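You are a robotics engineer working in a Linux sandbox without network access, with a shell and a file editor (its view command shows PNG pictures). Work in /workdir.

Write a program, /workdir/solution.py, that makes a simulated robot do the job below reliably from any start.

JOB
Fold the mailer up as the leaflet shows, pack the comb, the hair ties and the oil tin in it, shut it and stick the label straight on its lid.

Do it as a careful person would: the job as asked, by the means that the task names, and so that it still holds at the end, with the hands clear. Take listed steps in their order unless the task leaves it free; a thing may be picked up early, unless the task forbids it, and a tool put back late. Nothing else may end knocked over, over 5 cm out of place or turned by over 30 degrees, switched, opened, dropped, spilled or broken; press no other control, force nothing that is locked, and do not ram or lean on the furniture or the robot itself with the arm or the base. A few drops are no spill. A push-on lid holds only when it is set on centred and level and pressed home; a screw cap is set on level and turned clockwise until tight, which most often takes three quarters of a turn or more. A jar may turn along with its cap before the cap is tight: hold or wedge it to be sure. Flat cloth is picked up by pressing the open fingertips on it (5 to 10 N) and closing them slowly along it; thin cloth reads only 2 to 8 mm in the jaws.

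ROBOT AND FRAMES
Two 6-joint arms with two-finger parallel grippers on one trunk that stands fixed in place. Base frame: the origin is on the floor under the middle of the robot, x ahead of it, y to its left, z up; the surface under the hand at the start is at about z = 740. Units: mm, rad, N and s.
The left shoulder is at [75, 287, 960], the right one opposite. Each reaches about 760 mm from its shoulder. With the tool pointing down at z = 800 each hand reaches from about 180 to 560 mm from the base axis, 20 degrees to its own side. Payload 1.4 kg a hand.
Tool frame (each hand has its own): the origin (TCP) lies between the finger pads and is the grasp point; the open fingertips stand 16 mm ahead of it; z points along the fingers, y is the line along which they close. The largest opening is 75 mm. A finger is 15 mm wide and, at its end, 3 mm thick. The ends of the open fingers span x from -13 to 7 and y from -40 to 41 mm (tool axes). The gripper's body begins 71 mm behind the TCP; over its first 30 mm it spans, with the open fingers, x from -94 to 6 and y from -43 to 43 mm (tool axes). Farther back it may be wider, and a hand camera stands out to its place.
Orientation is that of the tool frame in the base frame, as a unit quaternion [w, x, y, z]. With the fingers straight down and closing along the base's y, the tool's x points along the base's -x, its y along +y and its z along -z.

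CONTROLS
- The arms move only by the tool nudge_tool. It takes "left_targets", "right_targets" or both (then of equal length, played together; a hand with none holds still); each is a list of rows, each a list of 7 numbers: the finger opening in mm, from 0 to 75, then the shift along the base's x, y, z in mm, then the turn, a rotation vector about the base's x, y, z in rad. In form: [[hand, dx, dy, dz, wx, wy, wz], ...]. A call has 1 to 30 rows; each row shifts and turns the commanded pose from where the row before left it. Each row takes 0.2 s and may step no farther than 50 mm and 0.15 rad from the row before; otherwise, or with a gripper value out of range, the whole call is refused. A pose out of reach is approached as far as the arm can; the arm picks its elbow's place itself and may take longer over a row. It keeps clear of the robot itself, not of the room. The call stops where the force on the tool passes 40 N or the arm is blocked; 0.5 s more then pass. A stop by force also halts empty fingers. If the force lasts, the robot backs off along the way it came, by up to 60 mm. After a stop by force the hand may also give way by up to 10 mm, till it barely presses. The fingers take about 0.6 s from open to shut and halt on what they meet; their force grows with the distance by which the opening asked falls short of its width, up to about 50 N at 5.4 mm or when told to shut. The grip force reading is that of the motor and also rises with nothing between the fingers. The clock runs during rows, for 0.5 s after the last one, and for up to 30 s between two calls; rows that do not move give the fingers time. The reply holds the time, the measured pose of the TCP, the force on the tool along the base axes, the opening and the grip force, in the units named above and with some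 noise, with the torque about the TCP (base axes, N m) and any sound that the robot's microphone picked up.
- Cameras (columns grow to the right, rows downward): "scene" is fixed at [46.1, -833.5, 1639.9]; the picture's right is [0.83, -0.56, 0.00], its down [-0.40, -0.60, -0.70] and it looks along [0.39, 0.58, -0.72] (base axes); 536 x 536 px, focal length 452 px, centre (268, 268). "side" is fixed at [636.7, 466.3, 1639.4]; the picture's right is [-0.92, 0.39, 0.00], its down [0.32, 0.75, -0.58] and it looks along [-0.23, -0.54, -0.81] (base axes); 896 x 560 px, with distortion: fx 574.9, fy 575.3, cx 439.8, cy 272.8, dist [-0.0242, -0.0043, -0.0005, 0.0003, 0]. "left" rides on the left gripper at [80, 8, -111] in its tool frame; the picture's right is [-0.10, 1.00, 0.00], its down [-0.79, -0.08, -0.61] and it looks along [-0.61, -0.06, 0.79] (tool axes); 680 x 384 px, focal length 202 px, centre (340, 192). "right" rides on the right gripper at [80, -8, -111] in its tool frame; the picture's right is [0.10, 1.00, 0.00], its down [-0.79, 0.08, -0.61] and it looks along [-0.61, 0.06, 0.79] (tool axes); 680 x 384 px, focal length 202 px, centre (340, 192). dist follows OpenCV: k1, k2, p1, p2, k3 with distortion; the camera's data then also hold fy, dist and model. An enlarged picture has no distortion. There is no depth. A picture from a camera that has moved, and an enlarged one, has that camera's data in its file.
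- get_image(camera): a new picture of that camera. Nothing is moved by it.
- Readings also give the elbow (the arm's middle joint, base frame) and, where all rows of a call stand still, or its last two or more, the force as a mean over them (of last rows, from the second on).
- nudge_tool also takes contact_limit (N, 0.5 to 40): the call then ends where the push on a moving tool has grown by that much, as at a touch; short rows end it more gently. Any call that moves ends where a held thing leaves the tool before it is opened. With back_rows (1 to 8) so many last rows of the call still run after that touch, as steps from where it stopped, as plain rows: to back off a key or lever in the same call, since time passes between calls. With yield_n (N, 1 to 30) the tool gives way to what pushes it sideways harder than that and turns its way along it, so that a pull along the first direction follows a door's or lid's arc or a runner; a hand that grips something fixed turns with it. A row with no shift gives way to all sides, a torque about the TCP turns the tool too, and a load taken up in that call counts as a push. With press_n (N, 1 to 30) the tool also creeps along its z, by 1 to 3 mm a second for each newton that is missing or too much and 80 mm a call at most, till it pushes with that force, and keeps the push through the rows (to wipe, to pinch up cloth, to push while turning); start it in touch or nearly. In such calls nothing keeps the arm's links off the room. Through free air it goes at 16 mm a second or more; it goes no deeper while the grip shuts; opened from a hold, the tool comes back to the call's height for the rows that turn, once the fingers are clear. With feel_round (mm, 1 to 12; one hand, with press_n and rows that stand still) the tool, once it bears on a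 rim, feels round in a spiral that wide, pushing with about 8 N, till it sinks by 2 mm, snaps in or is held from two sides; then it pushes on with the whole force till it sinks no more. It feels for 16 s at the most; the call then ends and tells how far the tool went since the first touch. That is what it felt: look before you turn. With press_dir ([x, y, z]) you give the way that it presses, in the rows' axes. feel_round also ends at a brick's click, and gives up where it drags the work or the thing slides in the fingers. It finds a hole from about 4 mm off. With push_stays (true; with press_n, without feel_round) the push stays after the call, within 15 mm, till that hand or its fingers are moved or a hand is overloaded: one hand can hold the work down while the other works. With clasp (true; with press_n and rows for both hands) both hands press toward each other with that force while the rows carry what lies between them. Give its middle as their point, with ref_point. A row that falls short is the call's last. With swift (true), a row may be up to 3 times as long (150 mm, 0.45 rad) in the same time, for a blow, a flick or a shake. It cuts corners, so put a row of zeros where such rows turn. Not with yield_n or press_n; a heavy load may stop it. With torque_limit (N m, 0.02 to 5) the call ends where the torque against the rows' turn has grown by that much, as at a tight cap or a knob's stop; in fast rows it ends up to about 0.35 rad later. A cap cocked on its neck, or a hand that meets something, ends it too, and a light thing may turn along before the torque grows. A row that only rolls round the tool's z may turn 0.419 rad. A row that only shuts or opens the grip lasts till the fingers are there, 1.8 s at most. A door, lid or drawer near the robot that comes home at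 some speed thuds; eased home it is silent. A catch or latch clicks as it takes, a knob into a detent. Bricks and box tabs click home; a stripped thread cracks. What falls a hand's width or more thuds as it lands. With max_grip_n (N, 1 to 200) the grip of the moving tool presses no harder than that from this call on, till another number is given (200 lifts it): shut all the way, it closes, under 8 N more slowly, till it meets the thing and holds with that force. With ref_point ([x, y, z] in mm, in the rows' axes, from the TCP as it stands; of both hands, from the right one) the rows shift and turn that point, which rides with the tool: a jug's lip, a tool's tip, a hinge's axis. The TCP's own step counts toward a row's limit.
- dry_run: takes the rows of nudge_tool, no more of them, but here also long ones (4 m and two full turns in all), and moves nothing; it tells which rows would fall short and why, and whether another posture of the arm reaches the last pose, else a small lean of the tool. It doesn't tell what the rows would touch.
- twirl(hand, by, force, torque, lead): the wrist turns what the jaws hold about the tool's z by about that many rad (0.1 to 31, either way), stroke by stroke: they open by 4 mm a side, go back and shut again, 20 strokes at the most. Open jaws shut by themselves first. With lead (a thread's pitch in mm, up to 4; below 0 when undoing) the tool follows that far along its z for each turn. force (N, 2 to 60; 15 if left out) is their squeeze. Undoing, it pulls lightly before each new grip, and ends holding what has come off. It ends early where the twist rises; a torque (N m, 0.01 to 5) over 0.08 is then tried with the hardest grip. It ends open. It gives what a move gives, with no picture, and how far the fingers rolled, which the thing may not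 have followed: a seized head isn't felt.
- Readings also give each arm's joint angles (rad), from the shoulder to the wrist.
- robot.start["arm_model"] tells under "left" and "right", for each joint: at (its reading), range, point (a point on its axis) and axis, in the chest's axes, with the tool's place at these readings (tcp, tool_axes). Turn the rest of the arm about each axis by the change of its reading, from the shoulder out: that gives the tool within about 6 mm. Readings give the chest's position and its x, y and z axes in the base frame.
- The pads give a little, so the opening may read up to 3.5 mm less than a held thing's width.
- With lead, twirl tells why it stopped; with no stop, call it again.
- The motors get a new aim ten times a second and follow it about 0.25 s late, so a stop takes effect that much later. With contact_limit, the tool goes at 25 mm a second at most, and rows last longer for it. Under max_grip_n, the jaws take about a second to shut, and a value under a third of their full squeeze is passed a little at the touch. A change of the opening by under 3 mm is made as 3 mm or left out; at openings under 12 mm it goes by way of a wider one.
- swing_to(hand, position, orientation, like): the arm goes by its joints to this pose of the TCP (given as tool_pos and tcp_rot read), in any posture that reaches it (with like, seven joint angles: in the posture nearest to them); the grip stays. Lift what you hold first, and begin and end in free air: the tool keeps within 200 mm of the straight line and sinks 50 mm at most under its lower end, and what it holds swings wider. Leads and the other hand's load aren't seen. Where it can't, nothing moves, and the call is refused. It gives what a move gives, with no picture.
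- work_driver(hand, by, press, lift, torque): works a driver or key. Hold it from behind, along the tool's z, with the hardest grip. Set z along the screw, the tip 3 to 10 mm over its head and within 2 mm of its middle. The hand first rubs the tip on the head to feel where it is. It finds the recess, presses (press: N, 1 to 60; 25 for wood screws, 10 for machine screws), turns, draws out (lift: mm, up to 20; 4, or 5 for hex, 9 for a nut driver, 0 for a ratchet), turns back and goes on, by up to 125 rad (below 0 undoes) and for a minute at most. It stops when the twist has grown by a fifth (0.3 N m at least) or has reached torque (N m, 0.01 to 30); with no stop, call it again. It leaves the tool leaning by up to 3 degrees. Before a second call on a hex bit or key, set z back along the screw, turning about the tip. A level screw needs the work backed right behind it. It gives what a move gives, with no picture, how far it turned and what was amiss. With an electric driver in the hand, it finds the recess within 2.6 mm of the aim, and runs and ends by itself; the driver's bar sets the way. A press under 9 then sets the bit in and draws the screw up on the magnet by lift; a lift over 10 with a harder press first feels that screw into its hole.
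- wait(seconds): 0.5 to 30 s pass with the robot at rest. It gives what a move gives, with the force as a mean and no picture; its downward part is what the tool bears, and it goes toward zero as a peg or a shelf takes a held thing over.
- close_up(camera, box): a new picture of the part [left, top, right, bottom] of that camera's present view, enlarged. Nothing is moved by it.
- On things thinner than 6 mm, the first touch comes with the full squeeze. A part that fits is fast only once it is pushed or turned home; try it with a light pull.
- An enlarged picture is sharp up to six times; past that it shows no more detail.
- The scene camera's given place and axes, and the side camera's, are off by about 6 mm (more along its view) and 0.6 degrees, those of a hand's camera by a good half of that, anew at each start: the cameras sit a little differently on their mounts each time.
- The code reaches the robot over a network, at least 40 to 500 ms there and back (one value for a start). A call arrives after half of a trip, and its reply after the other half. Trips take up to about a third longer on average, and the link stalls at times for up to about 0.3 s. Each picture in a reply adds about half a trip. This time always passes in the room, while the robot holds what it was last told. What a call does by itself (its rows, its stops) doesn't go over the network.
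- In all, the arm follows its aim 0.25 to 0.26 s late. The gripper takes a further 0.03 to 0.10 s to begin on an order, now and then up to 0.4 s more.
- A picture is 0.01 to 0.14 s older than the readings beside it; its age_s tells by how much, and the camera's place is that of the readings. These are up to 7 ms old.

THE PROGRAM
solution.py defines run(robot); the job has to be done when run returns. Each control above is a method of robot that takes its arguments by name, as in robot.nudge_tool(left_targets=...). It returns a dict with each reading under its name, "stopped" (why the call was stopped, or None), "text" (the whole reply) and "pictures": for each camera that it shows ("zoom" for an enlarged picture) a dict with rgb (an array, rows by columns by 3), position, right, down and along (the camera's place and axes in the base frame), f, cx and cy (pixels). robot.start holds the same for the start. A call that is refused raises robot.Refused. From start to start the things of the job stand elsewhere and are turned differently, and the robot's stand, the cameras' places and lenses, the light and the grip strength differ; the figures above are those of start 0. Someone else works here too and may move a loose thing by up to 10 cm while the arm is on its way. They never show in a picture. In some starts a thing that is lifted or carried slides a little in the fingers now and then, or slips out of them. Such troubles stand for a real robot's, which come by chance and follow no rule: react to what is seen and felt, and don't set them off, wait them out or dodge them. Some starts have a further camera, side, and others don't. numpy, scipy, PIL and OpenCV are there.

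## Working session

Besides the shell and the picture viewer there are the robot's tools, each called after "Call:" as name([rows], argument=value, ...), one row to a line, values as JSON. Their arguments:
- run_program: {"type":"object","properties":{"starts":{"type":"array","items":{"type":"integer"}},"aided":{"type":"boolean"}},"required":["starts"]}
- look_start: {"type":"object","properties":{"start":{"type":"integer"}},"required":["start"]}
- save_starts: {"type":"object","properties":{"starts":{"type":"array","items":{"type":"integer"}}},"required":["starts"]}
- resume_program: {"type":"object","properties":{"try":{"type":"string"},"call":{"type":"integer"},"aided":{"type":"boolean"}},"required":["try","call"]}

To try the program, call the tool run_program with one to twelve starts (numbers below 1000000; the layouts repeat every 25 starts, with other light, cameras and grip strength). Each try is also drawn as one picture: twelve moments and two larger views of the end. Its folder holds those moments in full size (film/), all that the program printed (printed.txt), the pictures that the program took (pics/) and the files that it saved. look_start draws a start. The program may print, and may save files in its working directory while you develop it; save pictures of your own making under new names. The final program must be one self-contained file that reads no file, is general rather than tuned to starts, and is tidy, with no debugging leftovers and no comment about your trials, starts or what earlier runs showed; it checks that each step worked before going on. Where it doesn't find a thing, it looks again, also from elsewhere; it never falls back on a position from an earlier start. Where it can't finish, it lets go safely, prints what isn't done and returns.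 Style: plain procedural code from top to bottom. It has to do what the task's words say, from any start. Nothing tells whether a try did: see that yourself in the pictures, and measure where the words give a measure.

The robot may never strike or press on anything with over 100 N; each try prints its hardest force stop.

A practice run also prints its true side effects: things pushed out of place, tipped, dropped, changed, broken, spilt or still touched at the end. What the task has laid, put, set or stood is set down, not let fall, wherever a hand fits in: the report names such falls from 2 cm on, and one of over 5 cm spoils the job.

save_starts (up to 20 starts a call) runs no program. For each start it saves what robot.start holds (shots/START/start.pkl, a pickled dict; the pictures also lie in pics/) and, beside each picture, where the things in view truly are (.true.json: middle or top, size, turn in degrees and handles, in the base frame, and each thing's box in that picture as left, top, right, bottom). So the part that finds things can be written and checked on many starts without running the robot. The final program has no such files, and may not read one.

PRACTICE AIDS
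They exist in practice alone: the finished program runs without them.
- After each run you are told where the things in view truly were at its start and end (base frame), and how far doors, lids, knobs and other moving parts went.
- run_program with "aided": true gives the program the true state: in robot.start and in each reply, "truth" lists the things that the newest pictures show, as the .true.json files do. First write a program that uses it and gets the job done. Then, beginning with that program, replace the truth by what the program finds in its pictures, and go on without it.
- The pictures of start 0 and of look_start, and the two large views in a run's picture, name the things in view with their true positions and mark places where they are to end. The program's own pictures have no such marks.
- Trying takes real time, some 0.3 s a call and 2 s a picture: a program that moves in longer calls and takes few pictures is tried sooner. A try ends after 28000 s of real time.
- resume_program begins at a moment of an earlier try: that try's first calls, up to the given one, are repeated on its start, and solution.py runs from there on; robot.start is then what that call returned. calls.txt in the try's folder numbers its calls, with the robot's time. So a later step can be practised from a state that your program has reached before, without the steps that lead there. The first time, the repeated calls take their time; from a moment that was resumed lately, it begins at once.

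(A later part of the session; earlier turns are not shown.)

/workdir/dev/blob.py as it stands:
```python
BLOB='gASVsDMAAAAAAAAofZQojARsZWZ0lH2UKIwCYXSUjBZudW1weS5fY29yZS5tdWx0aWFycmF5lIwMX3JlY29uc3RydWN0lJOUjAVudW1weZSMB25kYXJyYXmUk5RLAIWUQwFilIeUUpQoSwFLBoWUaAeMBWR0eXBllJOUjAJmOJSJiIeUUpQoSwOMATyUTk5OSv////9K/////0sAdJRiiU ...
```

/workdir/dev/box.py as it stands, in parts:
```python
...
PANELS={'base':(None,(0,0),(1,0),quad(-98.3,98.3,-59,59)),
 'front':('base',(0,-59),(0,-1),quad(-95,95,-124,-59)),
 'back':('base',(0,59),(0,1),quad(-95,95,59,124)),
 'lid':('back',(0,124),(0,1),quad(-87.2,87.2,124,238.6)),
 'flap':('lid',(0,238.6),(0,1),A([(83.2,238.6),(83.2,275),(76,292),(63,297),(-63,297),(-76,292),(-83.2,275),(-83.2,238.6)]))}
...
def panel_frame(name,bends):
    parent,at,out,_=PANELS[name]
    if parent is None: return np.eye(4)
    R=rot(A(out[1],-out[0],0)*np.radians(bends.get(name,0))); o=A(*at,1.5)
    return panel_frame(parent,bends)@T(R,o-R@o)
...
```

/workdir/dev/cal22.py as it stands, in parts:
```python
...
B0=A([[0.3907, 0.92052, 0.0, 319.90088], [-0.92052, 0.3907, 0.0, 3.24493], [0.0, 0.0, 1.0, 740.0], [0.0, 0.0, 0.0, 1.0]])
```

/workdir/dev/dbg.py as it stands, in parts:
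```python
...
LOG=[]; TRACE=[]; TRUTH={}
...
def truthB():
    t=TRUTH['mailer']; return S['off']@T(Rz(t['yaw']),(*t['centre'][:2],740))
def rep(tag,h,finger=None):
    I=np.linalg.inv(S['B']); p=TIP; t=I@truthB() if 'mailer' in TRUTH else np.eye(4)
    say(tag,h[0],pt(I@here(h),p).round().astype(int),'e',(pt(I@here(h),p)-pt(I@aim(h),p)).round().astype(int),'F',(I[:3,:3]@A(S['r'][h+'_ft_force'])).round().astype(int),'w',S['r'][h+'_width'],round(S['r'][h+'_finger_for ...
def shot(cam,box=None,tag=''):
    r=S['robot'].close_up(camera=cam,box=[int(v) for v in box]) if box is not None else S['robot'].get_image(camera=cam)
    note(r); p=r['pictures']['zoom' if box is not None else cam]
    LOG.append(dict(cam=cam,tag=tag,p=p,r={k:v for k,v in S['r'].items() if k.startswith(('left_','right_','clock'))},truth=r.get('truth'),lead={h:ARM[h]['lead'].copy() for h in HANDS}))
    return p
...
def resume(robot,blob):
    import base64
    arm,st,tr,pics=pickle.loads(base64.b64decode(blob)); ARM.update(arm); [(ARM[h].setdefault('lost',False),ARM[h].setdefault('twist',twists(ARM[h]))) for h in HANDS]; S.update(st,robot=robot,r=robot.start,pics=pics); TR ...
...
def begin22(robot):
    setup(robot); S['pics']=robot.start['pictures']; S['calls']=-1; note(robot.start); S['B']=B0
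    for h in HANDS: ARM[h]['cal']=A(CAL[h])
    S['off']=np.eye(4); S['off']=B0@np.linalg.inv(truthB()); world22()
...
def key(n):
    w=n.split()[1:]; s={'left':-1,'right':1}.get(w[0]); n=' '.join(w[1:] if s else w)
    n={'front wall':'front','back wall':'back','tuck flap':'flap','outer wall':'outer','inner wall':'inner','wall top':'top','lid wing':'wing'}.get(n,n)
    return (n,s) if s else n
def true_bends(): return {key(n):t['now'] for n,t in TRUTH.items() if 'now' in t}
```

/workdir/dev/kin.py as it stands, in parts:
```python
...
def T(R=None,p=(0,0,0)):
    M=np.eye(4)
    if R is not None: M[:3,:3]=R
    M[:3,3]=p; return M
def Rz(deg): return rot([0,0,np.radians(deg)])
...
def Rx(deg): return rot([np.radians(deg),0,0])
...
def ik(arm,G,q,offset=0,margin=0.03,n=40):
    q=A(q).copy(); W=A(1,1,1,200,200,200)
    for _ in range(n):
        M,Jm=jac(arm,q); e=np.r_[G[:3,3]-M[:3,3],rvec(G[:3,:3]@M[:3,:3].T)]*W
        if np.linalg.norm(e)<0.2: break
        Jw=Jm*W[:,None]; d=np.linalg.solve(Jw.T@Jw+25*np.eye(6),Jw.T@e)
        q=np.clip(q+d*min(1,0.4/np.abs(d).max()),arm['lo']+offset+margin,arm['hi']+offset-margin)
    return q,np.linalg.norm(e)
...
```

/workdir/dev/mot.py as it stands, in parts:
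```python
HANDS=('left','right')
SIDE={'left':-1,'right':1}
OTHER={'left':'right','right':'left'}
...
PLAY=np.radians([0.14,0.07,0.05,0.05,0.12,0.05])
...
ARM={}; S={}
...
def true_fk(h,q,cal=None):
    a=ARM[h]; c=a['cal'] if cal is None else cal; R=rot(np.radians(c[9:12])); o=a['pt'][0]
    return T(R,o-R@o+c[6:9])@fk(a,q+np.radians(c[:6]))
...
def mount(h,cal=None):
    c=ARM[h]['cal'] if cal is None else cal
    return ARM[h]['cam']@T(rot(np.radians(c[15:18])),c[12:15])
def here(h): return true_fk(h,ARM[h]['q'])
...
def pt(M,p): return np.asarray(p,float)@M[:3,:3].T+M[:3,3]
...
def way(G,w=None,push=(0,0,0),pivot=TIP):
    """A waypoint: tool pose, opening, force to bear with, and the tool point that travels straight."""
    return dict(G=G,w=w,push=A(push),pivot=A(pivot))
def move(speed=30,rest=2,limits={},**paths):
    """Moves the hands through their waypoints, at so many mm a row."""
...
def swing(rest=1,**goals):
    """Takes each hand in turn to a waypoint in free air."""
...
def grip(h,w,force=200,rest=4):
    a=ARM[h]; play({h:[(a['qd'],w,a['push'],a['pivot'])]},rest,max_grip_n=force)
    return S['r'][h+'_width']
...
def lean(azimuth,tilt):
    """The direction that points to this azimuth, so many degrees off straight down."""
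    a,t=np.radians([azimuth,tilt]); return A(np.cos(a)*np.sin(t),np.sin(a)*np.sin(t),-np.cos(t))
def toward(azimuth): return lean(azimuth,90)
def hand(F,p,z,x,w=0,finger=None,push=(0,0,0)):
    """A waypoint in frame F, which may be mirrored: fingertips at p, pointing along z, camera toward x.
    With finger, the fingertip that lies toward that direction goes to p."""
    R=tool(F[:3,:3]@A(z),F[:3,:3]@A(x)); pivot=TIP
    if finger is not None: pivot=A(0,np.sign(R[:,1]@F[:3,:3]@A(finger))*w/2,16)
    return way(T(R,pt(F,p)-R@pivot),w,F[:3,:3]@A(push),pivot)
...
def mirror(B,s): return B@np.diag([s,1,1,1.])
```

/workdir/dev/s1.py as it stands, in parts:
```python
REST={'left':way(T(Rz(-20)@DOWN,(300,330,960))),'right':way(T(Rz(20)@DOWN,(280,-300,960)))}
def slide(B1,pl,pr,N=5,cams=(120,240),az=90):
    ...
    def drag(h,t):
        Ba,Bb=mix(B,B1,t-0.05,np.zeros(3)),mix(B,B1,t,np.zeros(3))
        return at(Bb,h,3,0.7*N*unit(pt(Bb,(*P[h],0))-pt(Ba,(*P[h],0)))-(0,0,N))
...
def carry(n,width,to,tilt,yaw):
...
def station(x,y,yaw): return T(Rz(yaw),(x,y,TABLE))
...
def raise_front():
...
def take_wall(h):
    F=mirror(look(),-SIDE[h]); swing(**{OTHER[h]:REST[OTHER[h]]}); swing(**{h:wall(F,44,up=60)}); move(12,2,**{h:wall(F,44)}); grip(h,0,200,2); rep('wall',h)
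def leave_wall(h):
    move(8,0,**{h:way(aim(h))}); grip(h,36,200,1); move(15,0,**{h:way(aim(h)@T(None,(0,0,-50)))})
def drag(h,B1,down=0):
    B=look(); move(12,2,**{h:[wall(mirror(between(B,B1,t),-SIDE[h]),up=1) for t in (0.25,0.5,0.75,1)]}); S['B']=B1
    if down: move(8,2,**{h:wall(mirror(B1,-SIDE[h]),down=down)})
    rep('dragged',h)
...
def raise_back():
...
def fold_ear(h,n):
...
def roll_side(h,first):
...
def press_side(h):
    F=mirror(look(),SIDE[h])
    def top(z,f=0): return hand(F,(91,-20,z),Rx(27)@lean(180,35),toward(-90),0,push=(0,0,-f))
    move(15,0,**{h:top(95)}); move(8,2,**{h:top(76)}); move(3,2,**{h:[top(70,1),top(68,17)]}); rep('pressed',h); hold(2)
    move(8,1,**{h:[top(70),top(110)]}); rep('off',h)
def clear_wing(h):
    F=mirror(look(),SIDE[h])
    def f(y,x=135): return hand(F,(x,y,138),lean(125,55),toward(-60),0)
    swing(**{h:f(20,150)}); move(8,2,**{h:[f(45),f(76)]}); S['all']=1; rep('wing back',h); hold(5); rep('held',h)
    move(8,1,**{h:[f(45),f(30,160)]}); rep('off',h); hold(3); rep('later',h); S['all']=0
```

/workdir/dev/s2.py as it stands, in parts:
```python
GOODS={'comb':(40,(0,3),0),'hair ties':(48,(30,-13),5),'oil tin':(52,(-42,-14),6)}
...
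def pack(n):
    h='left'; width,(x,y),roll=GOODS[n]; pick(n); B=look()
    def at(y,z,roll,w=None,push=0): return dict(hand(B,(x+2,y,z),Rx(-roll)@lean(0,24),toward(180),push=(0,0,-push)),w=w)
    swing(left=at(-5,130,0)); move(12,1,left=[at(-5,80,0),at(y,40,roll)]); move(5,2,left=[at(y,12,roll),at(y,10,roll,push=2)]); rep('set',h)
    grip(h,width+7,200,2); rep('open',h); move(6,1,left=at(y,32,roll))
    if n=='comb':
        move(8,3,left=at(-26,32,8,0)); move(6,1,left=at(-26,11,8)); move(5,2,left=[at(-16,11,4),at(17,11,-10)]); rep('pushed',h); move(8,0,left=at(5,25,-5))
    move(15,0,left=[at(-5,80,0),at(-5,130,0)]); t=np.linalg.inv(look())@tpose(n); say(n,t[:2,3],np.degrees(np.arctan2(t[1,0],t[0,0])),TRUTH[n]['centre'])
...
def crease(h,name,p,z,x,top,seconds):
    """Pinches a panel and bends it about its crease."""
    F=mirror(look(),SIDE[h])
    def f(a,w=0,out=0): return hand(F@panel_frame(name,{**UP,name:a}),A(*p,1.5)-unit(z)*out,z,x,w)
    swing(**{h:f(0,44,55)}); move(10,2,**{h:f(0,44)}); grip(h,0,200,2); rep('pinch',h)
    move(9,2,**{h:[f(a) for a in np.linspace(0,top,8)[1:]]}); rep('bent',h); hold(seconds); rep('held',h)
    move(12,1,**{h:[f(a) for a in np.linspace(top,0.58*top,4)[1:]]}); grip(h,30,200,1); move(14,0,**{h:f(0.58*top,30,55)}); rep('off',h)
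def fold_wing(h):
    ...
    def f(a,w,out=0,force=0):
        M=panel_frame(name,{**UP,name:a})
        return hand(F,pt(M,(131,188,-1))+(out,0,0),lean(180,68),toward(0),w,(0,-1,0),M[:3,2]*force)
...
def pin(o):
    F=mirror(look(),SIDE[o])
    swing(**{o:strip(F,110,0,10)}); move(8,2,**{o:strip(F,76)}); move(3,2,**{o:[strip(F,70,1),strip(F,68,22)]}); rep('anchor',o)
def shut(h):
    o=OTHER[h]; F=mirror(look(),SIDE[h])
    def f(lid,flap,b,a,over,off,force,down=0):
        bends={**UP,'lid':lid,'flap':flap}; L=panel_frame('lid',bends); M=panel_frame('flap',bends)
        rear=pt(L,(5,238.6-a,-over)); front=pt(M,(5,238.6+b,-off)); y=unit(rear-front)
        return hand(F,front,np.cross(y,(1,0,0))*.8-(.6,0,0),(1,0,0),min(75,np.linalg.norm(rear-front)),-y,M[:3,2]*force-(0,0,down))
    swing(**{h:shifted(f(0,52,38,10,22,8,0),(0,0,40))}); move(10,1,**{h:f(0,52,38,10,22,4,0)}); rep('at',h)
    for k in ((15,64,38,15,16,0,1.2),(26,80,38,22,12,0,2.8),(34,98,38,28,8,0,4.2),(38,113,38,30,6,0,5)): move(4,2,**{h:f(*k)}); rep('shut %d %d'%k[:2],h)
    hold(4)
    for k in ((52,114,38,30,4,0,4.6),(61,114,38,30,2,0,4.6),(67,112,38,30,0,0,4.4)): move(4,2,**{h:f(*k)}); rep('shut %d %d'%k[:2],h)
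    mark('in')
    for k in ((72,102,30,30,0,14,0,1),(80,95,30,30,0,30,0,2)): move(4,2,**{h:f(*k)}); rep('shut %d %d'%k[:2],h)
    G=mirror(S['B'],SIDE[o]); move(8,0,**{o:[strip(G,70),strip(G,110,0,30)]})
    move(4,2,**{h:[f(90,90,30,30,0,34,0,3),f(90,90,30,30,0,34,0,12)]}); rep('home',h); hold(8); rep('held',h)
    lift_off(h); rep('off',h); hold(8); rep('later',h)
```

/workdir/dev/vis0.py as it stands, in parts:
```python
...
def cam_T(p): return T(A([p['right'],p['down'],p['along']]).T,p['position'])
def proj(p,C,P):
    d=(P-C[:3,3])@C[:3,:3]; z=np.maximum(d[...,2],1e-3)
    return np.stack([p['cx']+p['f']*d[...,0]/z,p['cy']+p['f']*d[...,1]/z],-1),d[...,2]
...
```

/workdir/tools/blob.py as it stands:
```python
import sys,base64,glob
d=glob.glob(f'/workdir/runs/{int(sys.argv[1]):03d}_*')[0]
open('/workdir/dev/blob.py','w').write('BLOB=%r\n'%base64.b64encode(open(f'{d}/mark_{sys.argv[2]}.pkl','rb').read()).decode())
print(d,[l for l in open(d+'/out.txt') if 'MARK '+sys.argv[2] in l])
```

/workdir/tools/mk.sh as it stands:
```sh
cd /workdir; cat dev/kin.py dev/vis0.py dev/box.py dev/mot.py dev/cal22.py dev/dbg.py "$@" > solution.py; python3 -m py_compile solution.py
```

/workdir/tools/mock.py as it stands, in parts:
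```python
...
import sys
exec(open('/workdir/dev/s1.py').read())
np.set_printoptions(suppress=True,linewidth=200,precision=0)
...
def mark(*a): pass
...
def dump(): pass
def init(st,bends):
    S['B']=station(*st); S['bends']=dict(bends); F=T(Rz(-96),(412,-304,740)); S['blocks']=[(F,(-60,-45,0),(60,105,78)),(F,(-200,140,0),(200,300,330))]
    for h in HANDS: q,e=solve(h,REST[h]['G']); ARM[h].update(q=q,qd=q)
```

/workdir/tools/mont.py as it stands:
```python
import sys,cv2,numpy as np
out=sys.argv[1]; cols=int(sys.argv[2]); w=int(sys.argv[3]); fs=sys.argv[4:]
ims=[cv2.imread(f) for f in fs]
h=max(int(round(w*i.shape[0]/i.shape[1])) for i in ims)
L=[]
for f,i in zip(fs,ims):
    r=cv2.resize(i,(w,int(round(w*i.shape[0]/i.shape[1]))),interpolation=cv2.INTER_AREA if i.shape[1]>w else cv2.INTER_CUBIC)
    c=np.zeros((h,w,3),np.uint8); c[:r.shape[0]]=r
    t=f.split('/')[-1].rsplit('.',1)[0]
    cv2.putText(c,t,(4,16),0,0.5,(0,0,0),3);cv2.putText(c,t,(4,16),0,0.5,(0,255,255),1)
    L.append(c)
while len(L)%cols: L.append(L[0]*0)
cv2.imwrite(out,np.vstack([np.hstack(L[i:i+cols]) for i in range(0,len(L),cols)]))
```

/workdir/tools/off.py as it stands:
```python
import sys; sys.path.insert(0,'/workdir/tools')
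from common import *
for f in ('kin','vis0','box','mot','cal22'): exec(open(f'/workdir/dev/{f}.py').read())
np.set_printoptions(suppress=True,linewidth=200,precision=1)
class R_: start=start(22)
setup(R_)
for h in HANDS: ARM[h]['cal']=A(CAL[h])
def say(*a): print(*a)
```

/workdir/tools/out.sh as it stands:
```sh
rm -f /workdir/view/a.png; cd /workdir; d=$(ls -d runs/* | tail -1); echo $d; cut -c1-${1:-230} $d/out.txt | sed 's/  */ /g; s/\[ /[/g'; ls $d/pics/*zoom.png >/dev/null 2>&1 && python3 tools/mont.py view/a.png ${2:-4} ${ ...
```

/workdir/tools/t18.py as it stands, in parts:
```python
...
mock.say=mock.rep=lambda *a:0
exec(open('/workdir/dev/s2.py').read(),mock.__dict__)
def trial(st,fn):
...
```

```bash
cd /workdir; cat > dev/e14.py <<'E'
def seen_q(h,p):
    a=ARM[h]
    return ik(a,cam_T(p)@np.linalg.inv(a['cam']),a['q'],0,-0.1)[0]-PLAY*a['lead']
def card_points(B,bends): return np.vstack([pt(B@panel_frame(n,bends),np.c_[p[3],np.zeros(len(p[3]))]) for n,p in PANELS.items()])
def look(tag=''):
    import inspect
    P=card_points(truthB(),true_bends()); shots=[]
    for c in ('scene','side','left','right'):
        p=S['pics'][c]; H,W=p['rgb'].shape[:2]; C=here(c)@mount(c) if c in HANDS else cam_T(p)
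        uv,z=proj(p,C,np.vstack([P+d for d in np.vstack([np.eye(3),-np.eye(3)])*30])); uv=np.clip(uv[z>10],0,(W,H))
        if len(uv) and np.ptp(uv,axis=0).min()>30:
            p=shot(c,[*uv.min(0),*uv.max(0)]); e=LOG.pop(); e['p']=dict(p,rgb=cv2.imencode('.png',p['rgb'])[1])
            e['C']=true_fk(c,seen_q(c,p))@mount(c) if c in HANDS else cam_T(p); e['Cq']=C; shots.append(e)
    LOG.append(dict(shots=shots,where=[f.function for f in inspect.stack()[1:3]],B0=S['B'],B=truthB(),bends=true_bends(),fresh={key(n):S['calls']-t['at'] for n,t in TRUTH.items() if 'now' in t},calls=S['calls'],arms={h:dict(q=ARM[h]['q'],w=S['r'][h+'_width'],G=here(h)) for h in HANDS},goods={n:TRUTH[n] for n in GOODS}))
    S['B']=truthB(); S['bends']=true_bends(); return S['B']
def steps():
    swing(right=REST['right']); look()
    carry('hair ties',48,(330,470),0,30); carry('oil tin',52,(440,470),10,30); carry('comb',40,(560,430),35,10)
    slide(T(Rz(-50),(375,50,740)),(-110,20),(110,-20))
    swing(right=REST['right']); mark('A')
    raise_front(); mark('B')
    raise_back(); mark('C')
    take_wall('left'); drag('left',station(358,150,-105),14); fold_ear('right','back'); swing(right=REST['right'])
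    drag('left',station(362,135,-90),14); fold_ear('right','front'); mark('E'); roll_side('right',True); mark('H'); S['late']=1
    take_wall('right'); drag('right',station(375,-70,-75),14); fold_ear('left','back'); swing(left=REST['left'])
    drag('right',station(375,-65,-88),14); fold_ear('left','front'); mark('J'); clear_wing('left'); roll_side('left',False); mark('K')
    take_wall('right'); drag('right',station(360,40,-42)); leave_wall('right'); swing(right=REST['right'])
    for n in GOODS: pack(n)
    swing(left=REST['left']); mark('P')
    take_wall('left'); drag('left',station(365,70,-90),14); fold_wing('right'); leave_wall('left'); mark('W')
    take_wall('right'); drag('right',station(365,-60,-85),14); fold_wing('left'); mark('W2')
    swing(left=REST['left']); drag('right',station(393,-30,-55)); leave_wall('right'); pin('right'); crease('left','flap',(55,274),(-.57,-.82,0),(1,-1,0),88,6); mark('F')
    shut('left'); swing(**REST); look(); mark('S')
def run(robot):
    begin22(robot)
    try: steps()
    finally: dump()
E
python3 - <<'E'
import re
s=open('/workdir/dev/s1.py').read()
s=s.replace("def top(z,f=0): return hand(F,(91,-20,z),Rx(27)@lean(180,35),toward(-90),0,push=(0,0,-f))","def top(z,f=0): return hand(F,(91,-20,z),Rx(18)@lean(180,35),toward(-70),0,push=(0,0,-f))")
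open('/workdir/dev/s1.py','w').write(s)
s=open('/workdir/dev/s2.py').read()
s=s.replace("((52,114,38,30,4,0,4.6),(61,114,38,30,2,0,4.6),(67,112,38,30,0,0,4.4))","((52,114,38,30,3,0,4.6),(63,114,38,30,0,0,4.6),(72,112,38,30,-2,0,4.4))").replace("((72,102,30,30,0,14,0,1),(80,95","((76,102,30,30,0,14,0,1),(82,95")
open('/workdir/dev/s2.py','w').write(s)
E
cat > tools/t14.py <<'E'
from mock import *
import mock
mock.shot=mock.zoom=lambda *a:0
init((375,-65,-88),{'front':89,'back':90,**{(n,s):90 for s in (1,-1) for n in ('back ear','front ear','outer','top','inner')}})
S['r']['text']=''
mock.swing(left=hand(mirror(S['B'],-1),(100,-20,90),Rx(24)@lean(0,0),Rx(24)@toward(-90),30)); mock.press_side('left')
init((362,135,-90),S['bends'])
mock.swing(right=hand(mirror(S['B'],1),(100,-20,90),Rx(24)@lean(0,0),Rx(24)@toward(-90),30)); mock.press_side('right')
E
(cd tools; python3 t14.py); tools/mk.sh dev/s1.py dev/s2.py dev/e14.py
```

```text
pressed      l [ 34.  21. 128.  -3.  70.  25.] j(18, 'l', 4) plat 65 arm 184 link 37 body/('wing', -1)
off          l [ 33.  14. 124.   7.  70.  25.] j(47, 'l', 3) plat 65 arm 261 link 37 body/('wing', -1)
pressed      r [ 40.  27. 119.   1.  74.  35.] j(17, 'r', 4) plat 61 arm 140 link 34 body/('wing', 1)
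off          r [ 40.  21. 116.  10.  74.  35.] j(56, 'r', 3) plat 61 arm 221 link 34 body/('wing', 1)
```

Call:
run_program(starts=[22], aided=true)

```text
start 22: the program ran to its end; ended at 692 s after 363 calls; force stops 0; side effects: none; picture: runs/068_start22/film.png
truly, at the start (base frame, mm): mailer middle [313.0, -4.0, 741.0], turned -68.0 degrees; comb middle [619.0, 320.0, 748.0], turned 14.0 degrees; mailer inside top [317.0, -2.0, 743.0], turned -68.0 degrees; hair ties middle [435.0, 397.0, 748.0], turned 43.0 degrees; oil tin middle [360.0, 240.0, 749.0], turned -49.0 degrees; label middle [412.0, -304.0, 815.0], turned -96.0 degrees; mailer front wall middle [228.0, -37.0, 741.0], turned to 0.0 degrees (shut 90.0, open 0.0); mailer left inner wall middle [239.0, 184.0, 741.0], turned to 0.0 degrees (shut 90.0, open 0.0); mailer left back ear middle [352.0, 142.0, 741.0], turned to 0.0 degrees (shut 90.0, open 0.0); mailer left wall top middle [252.0, 152.0, 741.0], turned to 0.0 degrees (shut 90.0, open 0.0); mailer right front ear middle [274.0, -149.0, 741.0], turned to -0.0 degrees (shut 90.0, open 0.0); mailer left outer wall middle [265.0, 118.0, 741.0], turned to -0.0 degrees (shut 90.0, open 0.0); mailer left front ear middle [185.0, 76.0, 741.0], turned to -0.0 degrees (shut 90.0, open 0.0); mailer right outer wall middle [362.0, -125.0, 741.0], turned to -0.0 degrees (shut 90.0, open 0.0); mailer left lid wing middle [442.0, 167.0, 741.0], turned to 0.0 degrees (shut 90.0, open 0.0); mailer back wall middle [399.0, 30.0, 741.0], turned to -0.0 degrees (shut 90.0, open 0.0)
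truly, at the end (base frame, mm): mailer middle [343.0, -95.0, 741.0], turned -83.0 degrees; comb middle [678.0, 345.0, 748.0], turned 17.0 degrees; mailer inside top [347.0, -95.0, 743.0], turned -83.0 degrees; hair ties middle [334.0, 461.0, 748.0], turned 29.0 degrees; oil tin middle [440.0, 458.0, 749.0], turned -9.0 degrees; label middle [412.0, -304.0, 815.0], turned -96.0 degrees; mailer right front ear middle [313.0, -197.0, 779.0], turned to 86.3 degrees (shut 90.0, open 0.0); mailer front wall middle [275.0, -104.0, 772.0], turned to 72.4 degrees (shut 90.0, open 0.0); mailer right inner wall middle [359.0, -217.0, 813.0], turned to 59.7 degrees (shut 90.0, open 0.0); mailer left inner wall middle [318.0, 105.0, 742.0], turned to 0.7 degrees (shut 90.0, open 0.0); mailer right outer wall middle [359.0, -217.0, 764.0], turned to 42.8 degrees (shut 90.0, open 0.0); mailer right wall top middle [362.0, -241.0, 789.0], turned to 37.6 degrees (shut 90.0, open 0.0); mailer right back ear middle [401.0, -184.0, 780.0], turned to 89.0 degrees (shut 90.0, open 0.0); mailer left wall top middle [322.0, 70.0, 742.0], turned to 0.6 degrees (shut 90.0, open 0.0); mailer left outer wall middle [327.0, 34.0, 741.0], turned to -0.0 degrees (shut 90.0, open 0.0); mailer back wall middle [414.0, -86.0, 772.0], turned to 68.0 degrees (shut 90.0, open 0.0)
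truly, parts that move: mailer front wall turns from 90 (shut) to 0 (open) degrees: 0 at the start, 0 to 143.3 on the way, 72.4 at the end; mailer left inner wall turns from 90 (shut) to 0 (open) degrees: 0 at the start, -0.1 to 1 on the way, 0.7 at the end; mailer left back ear turns from 90 (shut) to 0 (open) degrees: 0 at the start, -28 to 147.2 on the way, 86.8 at the end; mailer left wall top turns from 90 (shut) to 0 (open) degrees: 0 at the start, 0 to 3.5 on the way, 0.6 at the end; mailer right front ear turns from 90 (shut) to 0 (open) degrees: -0 at the start, -14.6 to 147.7 on the way, 86.3 at the end; mailer left outer wall turns from 90 (shut) to 0 (open) degrees: -0 at the start, -0.4 to 2.5 on the way, -0 at the end; mailer left front ear turns from 90 (shut) to 0 (open) degrees: -0 at the start, -14.6 to -0 on the way, -0.6 at the end; mailer right outer wall turns from 90 (shut) to 0 (open) degrees: -0 at the start, -0.1 to 90.4 on the way, 42.8 at the end
```

```bash
cd /workdir; tools/out.sh 170 | grep -E "MARK|NEED|STOP|SOUND|TEXT|IK|off|done|route|RESYNC|comb|ties|tin|later|shut"
```

```text
35/89 MARK A
45/109 shut l [0 -98 0] e [0 -4 0] F [0 0 12] w 48.2 11 o [-1 -2 1] B [1 -4 0] 
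72/170 off r [236 -266 204] e [2 0 0] F [0 0 0] w 0.0 40 o [1 0 6] B [1 -1 0] fw=54
72/170 MARK A2
85/204 off l [27 -63 112] e [2 0 0] F [0 0 -2] w 40.5 0 o [2 2 3] B [-1 2 0] fw=85 row=0.5
85/204 MARK B
132/278 MARK B2
167/345 done l [-149 141 182] e [1 1 2] F [0 1 -2] w 0.0 41 o [3 5 0] B [0 0 0] lbe=-12 llw=9 rbe=-12
173/355 MARK C
201/410 off r [136 24 36] e [-1 2 0] F [-1 0 -3] w 0.0 44 o [-1 1 -2] B [0 0 0] fw=88 rbe=89
224/457 off r [134 -20 47] e [-2 4 0] F [-2 1 -1] w 0.0 44 o [0 -2 -2] B [0 0 0] fw=88 rbe=89 rfe=87
224/457 MARK E
243/486 MARK Lr
262/512 STOPPED stopped in row 4 (right hand): the held thing left the tool; the commanded pose is now the measured one
265/518 STOPPED stopped in row 4 (right hand): the held thing left the tool; the commanded pose is now the measured one
283/550 off r [95 -20 105] e [4 0 -5] F [0 -1 -3] w 8.6 34 o [1 2 1] B [-1 -28 20] bw=91 fw=83 lbe=-12 rbe=90 rfe=90 riw=110 row=90 rwt=70
284/552 MARK H
313/606 off l [-134 23 38] e [3 1 2] F [1 0 -2] w 0.0 44 o [-19 31 18] B [1 1 -1] fw=85 riw=83 row=77 rwt=34
325/627 TEXT ["left hand out of reach, approached as far as the arm can: row 25 (row 25: the arm would meet the robot's body; short by 14.0 mm and 0.035 rad)"]
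326/628 TEXT ["left hand out of reach, approached as far as the arm can: row 1 (row 1: the arm would meet the robot's body; short by 44.0 mm and 0.105 rad)"]
327/629 RESYNC 140.4
329/632 TEXT ["left hand out of reach, approached as far as the arm can: row 4 (row 4: the arm would meet the robot's body; short by 23.0 mm and 0.07 rad)"]
330/632 TEXT ["left hand out of reach, approached as far as the arm can: row 1 (row 1: the arm would meet the robot's body; short by 24.0 mm and 0.087 rad)"]
331/633 TEXT ["left hand out of reach, approached as far as the arm can: row 1 (row 1: the arm would meet the robot's body; short by 24.0 mm and 0.087 rad)"]
341/657 off l [-106 30 94] e [30 53 47] F [2 0 -2] w 0.0 44 o [10 -23 -21] B [26 -38 -12] fw=72 llw=23 riw=66 row=51 rwt=38
341/657 MARK J
350/674 off l [-159 30 139] e [1 0 1] F [2 1 -1] w 0.0 44 o [15 -22 -21] B [0 0 -1] bw=68 fw=72 llw=22 lid~12 riw=66 row=51 rwt=38
351/678 later l [-159 30 138] e [1 0 0] F [2 2 0] w 0.0 44 o [15 -22 -21] B [0 0 -1] bw=68 fw=72 llw=22 lid~12 riw=66 row=51 rwt=38
357/686 TEXT ["left hand out of reach, approached as far as the arm can: row 14 (row 14: the arm would meet the robot's body; short by 18.0 mm and 0.052 rad)"]
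358/686 RESYNC 18.5
360/688 TEXT ["left hand out of reach, approached as far as the arm can: row 1 (row 1: the arm would meet the robot's body; short by 20.0 mm and 0.052 rad)"]
362/690 TEXT ["left hand out of reach, approached as far as the arm can: row 2 (row 2: the arm would meet the robot's body; short by 5.0 mm and 0.0 rad)"]
363/691 TEXT ["left hand out of reach, approached as far as the arm can: row 1 (row 1: the arm would meet the robot's body; short by 8.0 mm and 0.017 rad)"]
```

```bash
cd /workdir; tools/out.sh 200 | sed -n '/MARK E/,/MARK H/p'; grep -E "got" runs/068*/out.txt | cut -c1-150; grep -A22 "MARK M\|MARK E" runs/055*/out.txt | head -0; sed 's/  */ /g; s/\[ /[/g' runs/055*/out.txt | cut -c1-160
```

```text
224/457 MARK E
229/460 tipped l [-69 -60 50] e [-5 0 2] F [1 0 3] w 2.5 57 o [0 3 0] B [-9 3 0] bw=78 fw=88 low=2.5 lwt=4 rbe=89 rfe=87
231/467 under r [221 -24 16] e [1 0 -2] F [2 -1 2] w 12.1 0 o [-5 0 2] B [-10 3 0] bw=78 fw=88 lbe=-12 low=2.5 lwt=4 rfe=87 row=0.3
232/469 down r [221 -24 16] e [1 0 -2] F [1 -1 2] w 12.1 0 o [-7 -2 -2] B [-9 2 0] bw=78 fw=88 lbe=-12 low=0.8 rfe=87 riw=5 row=10 rwt=5
237/472 curl 20 25 r [209 -20 53] e [3 4 -1] F [3 0 -2] w 11.9 0 o [-7 -2 -2] B [0 0 0] bw=78 fw=88 low=0.8 rbe=89 rfe=87 riw=14 row=19 rwt=15
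238/475 curl 35 45 r [171 -20 89] e [0 5 1] F [1 -1 -3] w 11.9 0 o [-7 -2 -2] B [0 0 0] fw=88 low=0.8 rbe=89 rfe=87 riw=7 row=50 rwt=8
239/478 curl 50 60 r [137 -21 100] e [-3 2 1] F [3 -1 0] w 25.7 0 o [-7 -2 -2] B [1 0 0] fw=88 low=0.8 rbe=89 rfe=88 riw=5 row=73 rwt=6
240/480 curl 65 70 r [121 -24 102] e [-2 1 1] F [4 -2 2] w 60.3 0 o [-7 -2 -2] B [1 0 0] fw=88 low=0.8 rbe=90 rfe=90 riw=9 row=90 rwt=11
241/482 curl 78 85 r [107 -25 87] e [6 1 -1] F [4 -2 1] w 74.5 0 o [-7 -2 -2] B [1 0 0] fw=88 low=0.8 rbe=94 rfe=90 riw=13 row=90 rwt=52
242/484 curl 86 105 r [96 -25 64] e [9 1 -1] F [5 -2 4] w 74.5 0 o [-7 -1 -1] B [1 0 0] fw=88 low=0.8 rbe=98 rfe=90 riw=38 row=90 rwt=68
243/486 curl 88 122 r [92 -25 45] e [8 1 -4] F [0 0 3] w 65.9 1 o [-7 -1 -1] B [1 0 0] fw=88 low=0.8 rbe=92 rfe=90 riw=67 row=89 rwt=63
243/486 MARK Lr
252/501 nudged l [-119 56 134] e [0 1 -1] F [0 4 0] w 0.0 44 o [8 1 -8] B [1 -1 0] bw=91 fw=86 lbe=-12 llw=10 rbe=89 rfe=89 riw=68 row=87 rwt=65
257/503 a r [80 -19 45] e [2 1 -3] F [3 -2 0] w 45.2 1 o [-1 2 -1] B [1 3 2] bw=90 fw=86 lbe=-12 llw=10 rbe=90 rfe=90 riw=67 row=90 rwt=63
258/505 w32 z48 r [83 -21 43] e [-1 -1 -5] F [-3 2 1] w 31.1 1 o [-1 2 -2] B [-4 1 1] fw=85 lbe=-12 llw=10 rbe=90 rfe=90 riw=75 row=89 rwt=69
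259/507 w29 z41 r [86 -22 34] e [0 -2 -7] F [0 -1 4] w 28.3 0 o [-1 2 -1] B [-4 1 1] fw=85 lbe=-12 llw=10 rbe=89 rfe=89 riw=76 row=88 rwt=78
260/508 w26 z34 r [86 -22 27] e [-1 -2 -7] F [-1 0 3] w 25.4 1 o [-1 2 -1] B [-4 1 1] fw=85 lbe=-12 llw=10 rbe=90 rfe=89 riw=77 row=89 rwt=84
261/510 w23 z28 r [88 -23 21] e [-1 -3 -7] F [0 -1 4] w 22.7 1 o [-1 2 -1] B [-4 1 1] bw=90 fw=85 lbe=-12 llw=10 rbe=90 rfe=89 riw=78 row=89 rwt=87
262/512 STOPPED stopped in row 4 (right hand): the held thing left the tool; the commanded pose is now the measured one
263/514 w20 z23 r [91 -24 19] e [1 -4 -4] F [-4 2 0] w 20.0 2 o [-1 -1 -1] B [-3 0 1] bw=90 fw=85 lbe=-12 llw=10 rbe=90 rfe=89 riw=89 row=89 rwt=80
264/516 w17 z19 r [90 -23 19] e [-1 -3 0] F [-1 0 9] w 17.5 8 o [-1 -1 -1] B [-3 0 1] bw=90 fw=85 lbe=-12 llw=10 rbe=90 rfe=90 riw=96 row=90 rwt=74
265/518 STOPPED stopped in row 4 (right hand): the held thing left the tool; the commanded pose is now the measured one
266/519 w14 z15 r [92 -23 17] e [-1 -3 2] F [1 -1 10] w 13.7 7 o [2 0 0] B [-4 1 1] fw=85 lbe=-12 llw=10 rbe=90 rfe=90 riw=104 row=90 rwt=70
267/521 w14 z9 r [91 -24 17] e [-2 -4 8] F [1 -2 12] w 13.7 8 o [1 0 0] B [-4 1 1] fw=85 lbe=-12 llw=10 rbe=90 rfe=90 riw=105 row=90 rwt=70
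268/522 squeezed r [91 -23 18] e [-2 -3 9] F [1 -2 13] w 8.6 31 o [1 1 0] B [-6 2 1] fw=85 lbe=-12 llw=10 lid=2.1 rbe=90 rfe=90 riw=112 row=90 rwt=68
269/524 eased r [92 -22 5] e [-1 -2 -4] F [0 -1 5] w 14.0 2 o [1 1 0] B [-4 2 1] bw=91 fw=85 lbe=-12 llw=10 rbe=90 rfe=90 riw=106 row=90 rwt=70
270/530 squeezed r [92 -22 5] e [-1 -2 -4] F [-2 0 8] w 8.8 26 o [1 2 1] B [-5 3 0] bw=91 fw=85 lbe=-12 llw=10 rbe=90 rfe=90 riw=111 row=90 rwt=69
271/532 eased r [93 -22 5] e [0 -2 -4] F [-1 -1 7] w 13.9 0 o [1 2 1] B [-5 3 0] bw=91 fw=85 lbe=-12 llw=10 rbe=90 rfe=90 riw=110 row=90 rwt=69
273/535 open r [94 -21 13] e [1 -1 -1] F [-1 0 -2] w 30.1 0 o [1 1 1] B [6 2 2] bw=91 fw=85 lbe=-12 llw=10 rbe=90 rfe=89 riw=94 row=89 rwt=68
281/544 pressed r [117 -41 30] e [26 -21 -38] F [1 0 8] w 8.6 35 o [1 2 1] B [17 -47 18] bw=91 fw=83 lbe=-12 llw=10 rbe=90 rfe=90 riw=110 row=90 rwt=70
283/550 off r [95 -20 105] e [4 0 -5] F [0 -1 -3] w 8.6 34 o [1 2 1] B [-1 -28 20] bw=91 fw=83 lbe=-12 rbe=90 rfe=90 riw=110 row=90 rwt=70
284/552 MARK H
8/15 got l [-329  263    2] e [-2  0 -3] F [0 0 3] w 47.2 11 o [ 0 -1  1] B [0 0 0] 
16/36 got l [-207  134    4] e [ 2 -1 -1] F [0 1 4] w 51.3 14 o [ 0 -2  1] B [0 0 0] 
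24/59 got l [-181  418   20] e [ 5 13 15] F [-1 -1  5] w 0.0 21 o [ 0 -4  1] B [0 0 0] 
170/458 a r [80 -20 46] e [3 0 -2] F [3 -2 0] w 44.6 1 o [1 3 -1] B [2 0 1] bw=89 fw=88 lbe=-10 llw=10 rbe=90 rfe=89 riw=70 row=89 rwt=60
171/460 w32 z48 r [82 -19 45] e [-2 1 -3] F [-2 2 1] w 30.8 1 o [1 3 -1] B [-5 -1 0] fw=87 lbe=-10 llw=10 rbe=90 rfe=90 riw=77 row=90 rwt=65
172/462 w29 z41 r [85 -21 35] e [-1 -1 -6] F [0 0 4] w 27.7 1 o [1 3 -1] B [-5 -1 1] fw=87 lbe=-10 llw=10 rbe=89 rfe=89 riw=79 row=88 rwt=74
173/463 w26 z34 r [86 -21 28] e [-1 -1 -6] F [0 0 3] w 25.0 1 o [1 3 -1] B [-5 -1 1] fw=87 lbe=-10 llw=10 rbe=89 rfe=89 riw=82 row=89 rwt=78
174/465 w23 z28 r [88 -23 21] e [-1 -3 -7] F [-1 0 4] w 22.1 1 o [1 3 -1] B [-4 -2 1] bw=89 fw=87 lbe=-10 llw=10 rbe=90 rfe=89 riw=84 row=89 rwt=82
175/466 w20 z23 r [90 -23 18] e [0 -3 -5] F [-2 0 8] w 20.0 5 o [1 3 0] B [-3 -2 1] bw=88 fw=87 lbe=-10 llw=10 rbe=90 rfe=90 riw=87 row=89 rwt=81
176/468 w17 z19 r [89 -23 17] e [-2 -3 -2] F [-1 -1 10] w 17.5 8 o [0 3 0] B [-4 -2 0] bw=89 fw=87 lbe=-10 llw=10 rbe=90 rfe=90 riw=96 row=90 rwt=75
177/470 STOPPED stopped in row 4 (right hand): the held thing left the tool; the commanded pose is now the measured one
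178/471 w14 z15 r [89 -21 17] e [-4 -1 2] F [-2 1 5] w 13.3 5 o [1 1 1] B [-6 -1 0] bw=90 fw=87 lbe=-10 llw=10 rbe=90 rfe=90 riw=105 row=90 rwt=70
179/473 w14 z12 r [90 -22 15] e [-3 -2 3] F [-1 -1 10] w 13.3 5 o [1 1 1] B [-6 -1 0] bw=90 fw=87 lbe=-10 llw=10 rbe=90 rfe=90 riw=105 row=90 rwt=70
180/475 light r [90 -22 13] e [-5 -2 5] F [0 -2 9] w 13.3 5 o [1 0 0] B [-6 -1 0] bw=90 fw=87 lbe=-10 llw=10 rbe=90 rfe=90 riw=105 row=90 rwt=70
181/476 14 r [90 -21 13] e [-5 -1 5] F [0 -1 8] w 13.3 5 o [1 0 1] B [-6 -1 0] bw=90 fw=87 lbe=-10 llw=10 rbe=90 rfe=90 riw=105 row=90 rwt=70
182/478 squeezed r [91 -21 12] e [-4 -1 4] F [-1 -1 10] w 8.5 57 o [0 1 1] B [-7 -1 0] bw=90 fw=87 lbe=-10 llw=10 rbe=90 rfe=90 riw=104 row=90 rwt=77
184/481 open r [96 -21 14] e [1 -1 0] F [0 1 -2] w 30.4 0 o [0 0 1] B [-1 0 1] bw=90 fw=87 lbe=-10 llw=9 rbe=90 rfe=90 riw=104 row=90 rwt=76
185/485 open r [96 -21 15] e [1 -1 1] F [0 0 -2] w 30.4 0 o [0 0 1] B [-1 0 1] bw=90 fw=87 lbe=-10 llw=9 rbe=90 rfe=90 riw=104 row=90 rwt=76
187/488 off r [93 -17 105] e [-2 3 1] F [1 0 -1] w 74.5 0 o [0 -1 1] B [-1 -1 1] fw=87 lbe=-10 llw=9 rbe=90 rfe=90 riw=104 row=90 rwt=76
188/497 later r [95 -19 107] e [0 1 3] F [0 -1 -1] w 74.5 0 o [0 -1 1] B [-1 -1 1] fw=87 lbe=-10 llw=9 rbe=90 rfe=90 riw=104 row=90 rwt=76
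190/497 MARK G
```

```bash
cd /workdir; sed -n '262,276p' runs/068*/calls.txt | cut -c1-260; sed 's/  */ /g; s/\[ /[/g' runs/059*/out.txt | cut -c1-170 | sed -n '/curl 88/,$p'; grep -n "" runs/055*/calls.txt | sed -n '178,184p' | cut -c1-260; sed -n '/^def steps/,$p' runs/055_start22/solution.py | cut -c1-330
```

```text
262 512.4 s nudge_tool
263 514.1 s nudge_tool
264 515.6 s nudge_tool
265 517.5 s nudge_tool
266 519.0 s nudge_tool
267 520.7 s nudge_tool
268 522.5 s nudge_tool
269 524.0 s nudge_tool
270 530.3 s nudge_tool
271 531.8 s nudge_tool
272 533.2 s nudge_tool
273 534.7 s nudge_tool
274 536.6 s nudge_tool
275 536.8 s close_up
276 537.1 s close_up
252/671 curl 88 122 l [-94 -26 49] e [-10 0 0] F [0 0 5] w 65.5 0 o [4 -2 -2] B [0 0 0] fw=89 lbe=89 lfe=89 liw=27 low=89 lwt=98 riw=87 row=90 rwt=93
252/671 MARK Ll
253/673 a l [-78 -21 50] e [0 -1 2] F [-3 -4 1] w 45.2 1 o [4 -3 -2] B [0 0 0] fw=89 lbe=90 lfe=90 liw=22 low=90 lwt=95 riw=87 row=90 rwt=93
254/675 STOPPED stopped in row 5 (left hand): the held thing left the tool; the commanded pose is now the measured one
255/677 w32 z48 l [-84 -21 48] e [0 -1 0] F [0 -1 5] w 31.5 1 o [4 -2 -2] B [0 0 0] fw=89 lbe=90 lfe=90 liw=30 low=90 lwt=100 riw=87 row=90 rwt=93
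256/678 w29 z41 l [-86 -21 39] e [0 -1 -2] F [-1 -1 6] w 28.8 2 o [4 -3 -2] B [0 0 0] fw=89 lbe=90 lfe=90 liw=45 low=90 lwt=100 riw=87 row=90 rwt=93
257/680 w26 z34 l [-87 -21 32] e [0 -1 -2] F [0 0 5] w 26.1 1 o [3 -3 -2] B [0 0 0] fw=89 lbe=90 lfe=90 liw=55 low=90 lwt=100 riw=87 row=90 rwt=93
258/682 w23 z28 l [-89 -21 28] e [0 -1 0] F [1 -1 12] w 23.2 7 o [4 -3 -2] B [0 0 0] fw=89 lbe=90 lfe=90 liw=61 low=90 lwt=99 riw=87 row=90 rwt=93
259/683 w20 z23 l [-88 -21 29] e [2 -1 6] F [0 -2 14] w 22.0 22 o [4 -3 -2] B [0 0 0] fw=89 lbe=90 lfe=90 liw=67 low=90 lwt=94 riw=87 row=90 rwt=93
260/685 w17 z19 l [-89 -21 29] e [3 -1 10] F [-3 -2 16] w 20.7 33 o [4 -3 -2] B [0 0 0] fw=89 lbe=90 lfe=90 liw=72 low=90 lwt=90 riw=87 row=90 rwt=93
261/687 w14 z15 l [-91 -22 28] e [2 -2 13] F [-2 -2 19] w 17.5 28 o [4 -3 -2] B [0 0 0] fw=89 lbe=90 lfe=90 liw=88 low=90 lwt=80 riw=87 row=90 rwt=93
262/688 w14 z9 l [-91 -21 28] e [2 -1 19] F [-4 -4 22] w 17.3 27 o [4 -3 -2] B [0 0 0] fw=89 lbe=90 lfe=90 liw=88 low=90 lwt=79 riw=87 row=90 rwt=93
263/690 squeezed l [-92 -23 27] e [1 -3 18] F [-7 -6 22] w 14.4 57 o [4 -2 -2] B [0 0 0] fw=89 lbe=90 lfe=90 liw=97 low=90 lwt=74 riw=87 row=90 rwt=93
264/692 eased l [-92 -23 4] e [1 -3 -5] F [-1 0 8] w 15.7 14 o [3 -3 -2] B [0 0 0] bw=88 fw=89 lbe=90 lfe=90 liw=104 low=90 lwt=70 riw=87 row=90 rwt=93
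265/694 squeezed l [-94 -22 4] e [-1 -2 -5] F [0 -1 7] w 8.5 44 o [4 -3 -2] B [0 0 0] bw=88 fw=89 lbe=90 lfe=90 liw=111 low=90 lwt=69 riw=87 row=90 rwt=93
266/695 eased l [-96 -22 4] e [-3 -2 -5] F [1 -1 6] w 14.4 0 o [4 -3 -2] B [0 0 0] bw=88 fw=89 lbe=90 lfe=90 liw=101 low=90 lwt=79 riw=87 row=90 rwt=93
268/698 open l [-94 -20 15] e [-1 0 1] F [0 0 -1] w 30.4 0 o [4 -3 -2] B [0 0 0] bw=88 fw=89 lbe=90 lfe=90 liw=100 low=90 lwt=80 riw=87 row=90 rwt=93
272/705 SOUND heard: click, click []
272/705 TEXT ["left hand out of reach, approached as far as the arm can: row 7 (row 7: the arm would meet the robot's body; short by 26.0 mm and 0.087 rad)", 'heard: clic
273/706 pressed l [-93 -21 67] e [-2 -1 -1] F [0 -2 11] w 0.0 43 o [4 -3 -2] B [0 0 0] fw=88 lbe=90 lfe=90 liw=86 low=90 lwt=94 riw=87 row=90 rwt=93
275/712 off l [-77 1 124] e [14 21 14] F [-1 -1 -3] w 0.0 44 o [4 -3 -2] B [0 0 0] fw=89 lbe=90 lfe=90 liw=86 low=90 lwt=93 riw=87 row=90 rwt=93
283/726 MARK K
178:178 471.3 s nudge_tool
179:179 472.6 s nudge_tool
180:180 474.9 s nudge_tool
181:181 476.2 s nudge_tool
182:182 477.9 s nudge_tool
183:183 479.7 s nudge_tool
184:184 481.2 s nudge_tool
def steps():
    h='right'; o=OTHER[h]; F=mirror(look(),SIDE[h]); R=Rx(20)
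    def f(w,z,down=4): return hand(F,(100,-20,z),R@lean(0,0),R@toward(-90),w,(1,0,0),(0,0,-down))
    move(5,1,**{h:f(45,48,0)}); rep('a',h)
    for w,z in ((32,48),(29,41),(26,34),(23,28),(20,23),(17,19),(14,15),(14,12)): move(2,1,**{h:f(w,z)}); rep('w%d z%d'%(w,z),h)
    move(1,3,dict(max_grip_n=4),**{h:dict(f(10,8),w=0)}); rep('light',h)
    grip(h,14,200,2); rep('14',h); grip(h,0,200,4); rep('squeezed',h)
    move(3,1,**{h:f(10,14,0)}); grip(h,30,200,2); rep('open',h); hold(3); rep('open',h); grip(h,75,200,2); rise(90,15,h); rep('off',h); hold(8); rep('later',h)
    both(); mark('G')
def run(robot):
    resume(robot,BLOB); steps(); dump()
```

```bash
cd /workdir; python3 tools/blob.py 68 Lr; cat > dev/e13.py <<'E'
def steps():
    h='right'; o=OTHER[h]; F=mirror(S['B'],SIDE[h]); R=Rx(24)
    def lid(y): return hand(F,(-116,y,135),lean(0,25),toward(-90))
    def f(w,z,down=0): return hand(F,(100,-20,z),R@lean(0,0),R@toward(-90),w,(1,0,0),(0,0,-down))
    leave_wall(o); look(); swing(**{o:lid(125)}); move(8,1,**{o:[lid(70),lid(55)]}); rep('nudged',o)
    F=mirror(look(),SIDE[h]); move(5,1,**{h:f(45,48)}); rep('a',h); mark('M')
    for w,z in ((32,44),(24,38),(16,36)): move(3,1,**{h:f(w,z)}); rep('w%d z%d'%(w,z),h)
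    grip(h,0,200,3); rep('squeezed',h)
    def g(z,down,w): return dict(f(10,z,down),w=w)
    move(3,3,dict(max_grip_n=7),**{h:g(36,0,4)}); rep('light',h)
    for z,down in ((34,5),(31,10),(28,13),(24,16),(20,18),(15,20)): move(2,1,dict(max_grip_n=7),**{h:g(z,down,4)}); rep('z%d d%d'%(z,down),h)
    move(3,1,**{h:dict(way(here(h)),w=4)}); grip(h,14,200,2); rep('eased',h); grip(h,24,200,2); rep('open',h)
def run(robot):
    resume(robot,BLOB); steps(); dump()
E
tools/mk.sh dev/blob.py dev/s1.py dev/s2.py dev/e13.py
```

```text
/workdir/runs/068_start22 ['243/486 MARK Lr\n']
```

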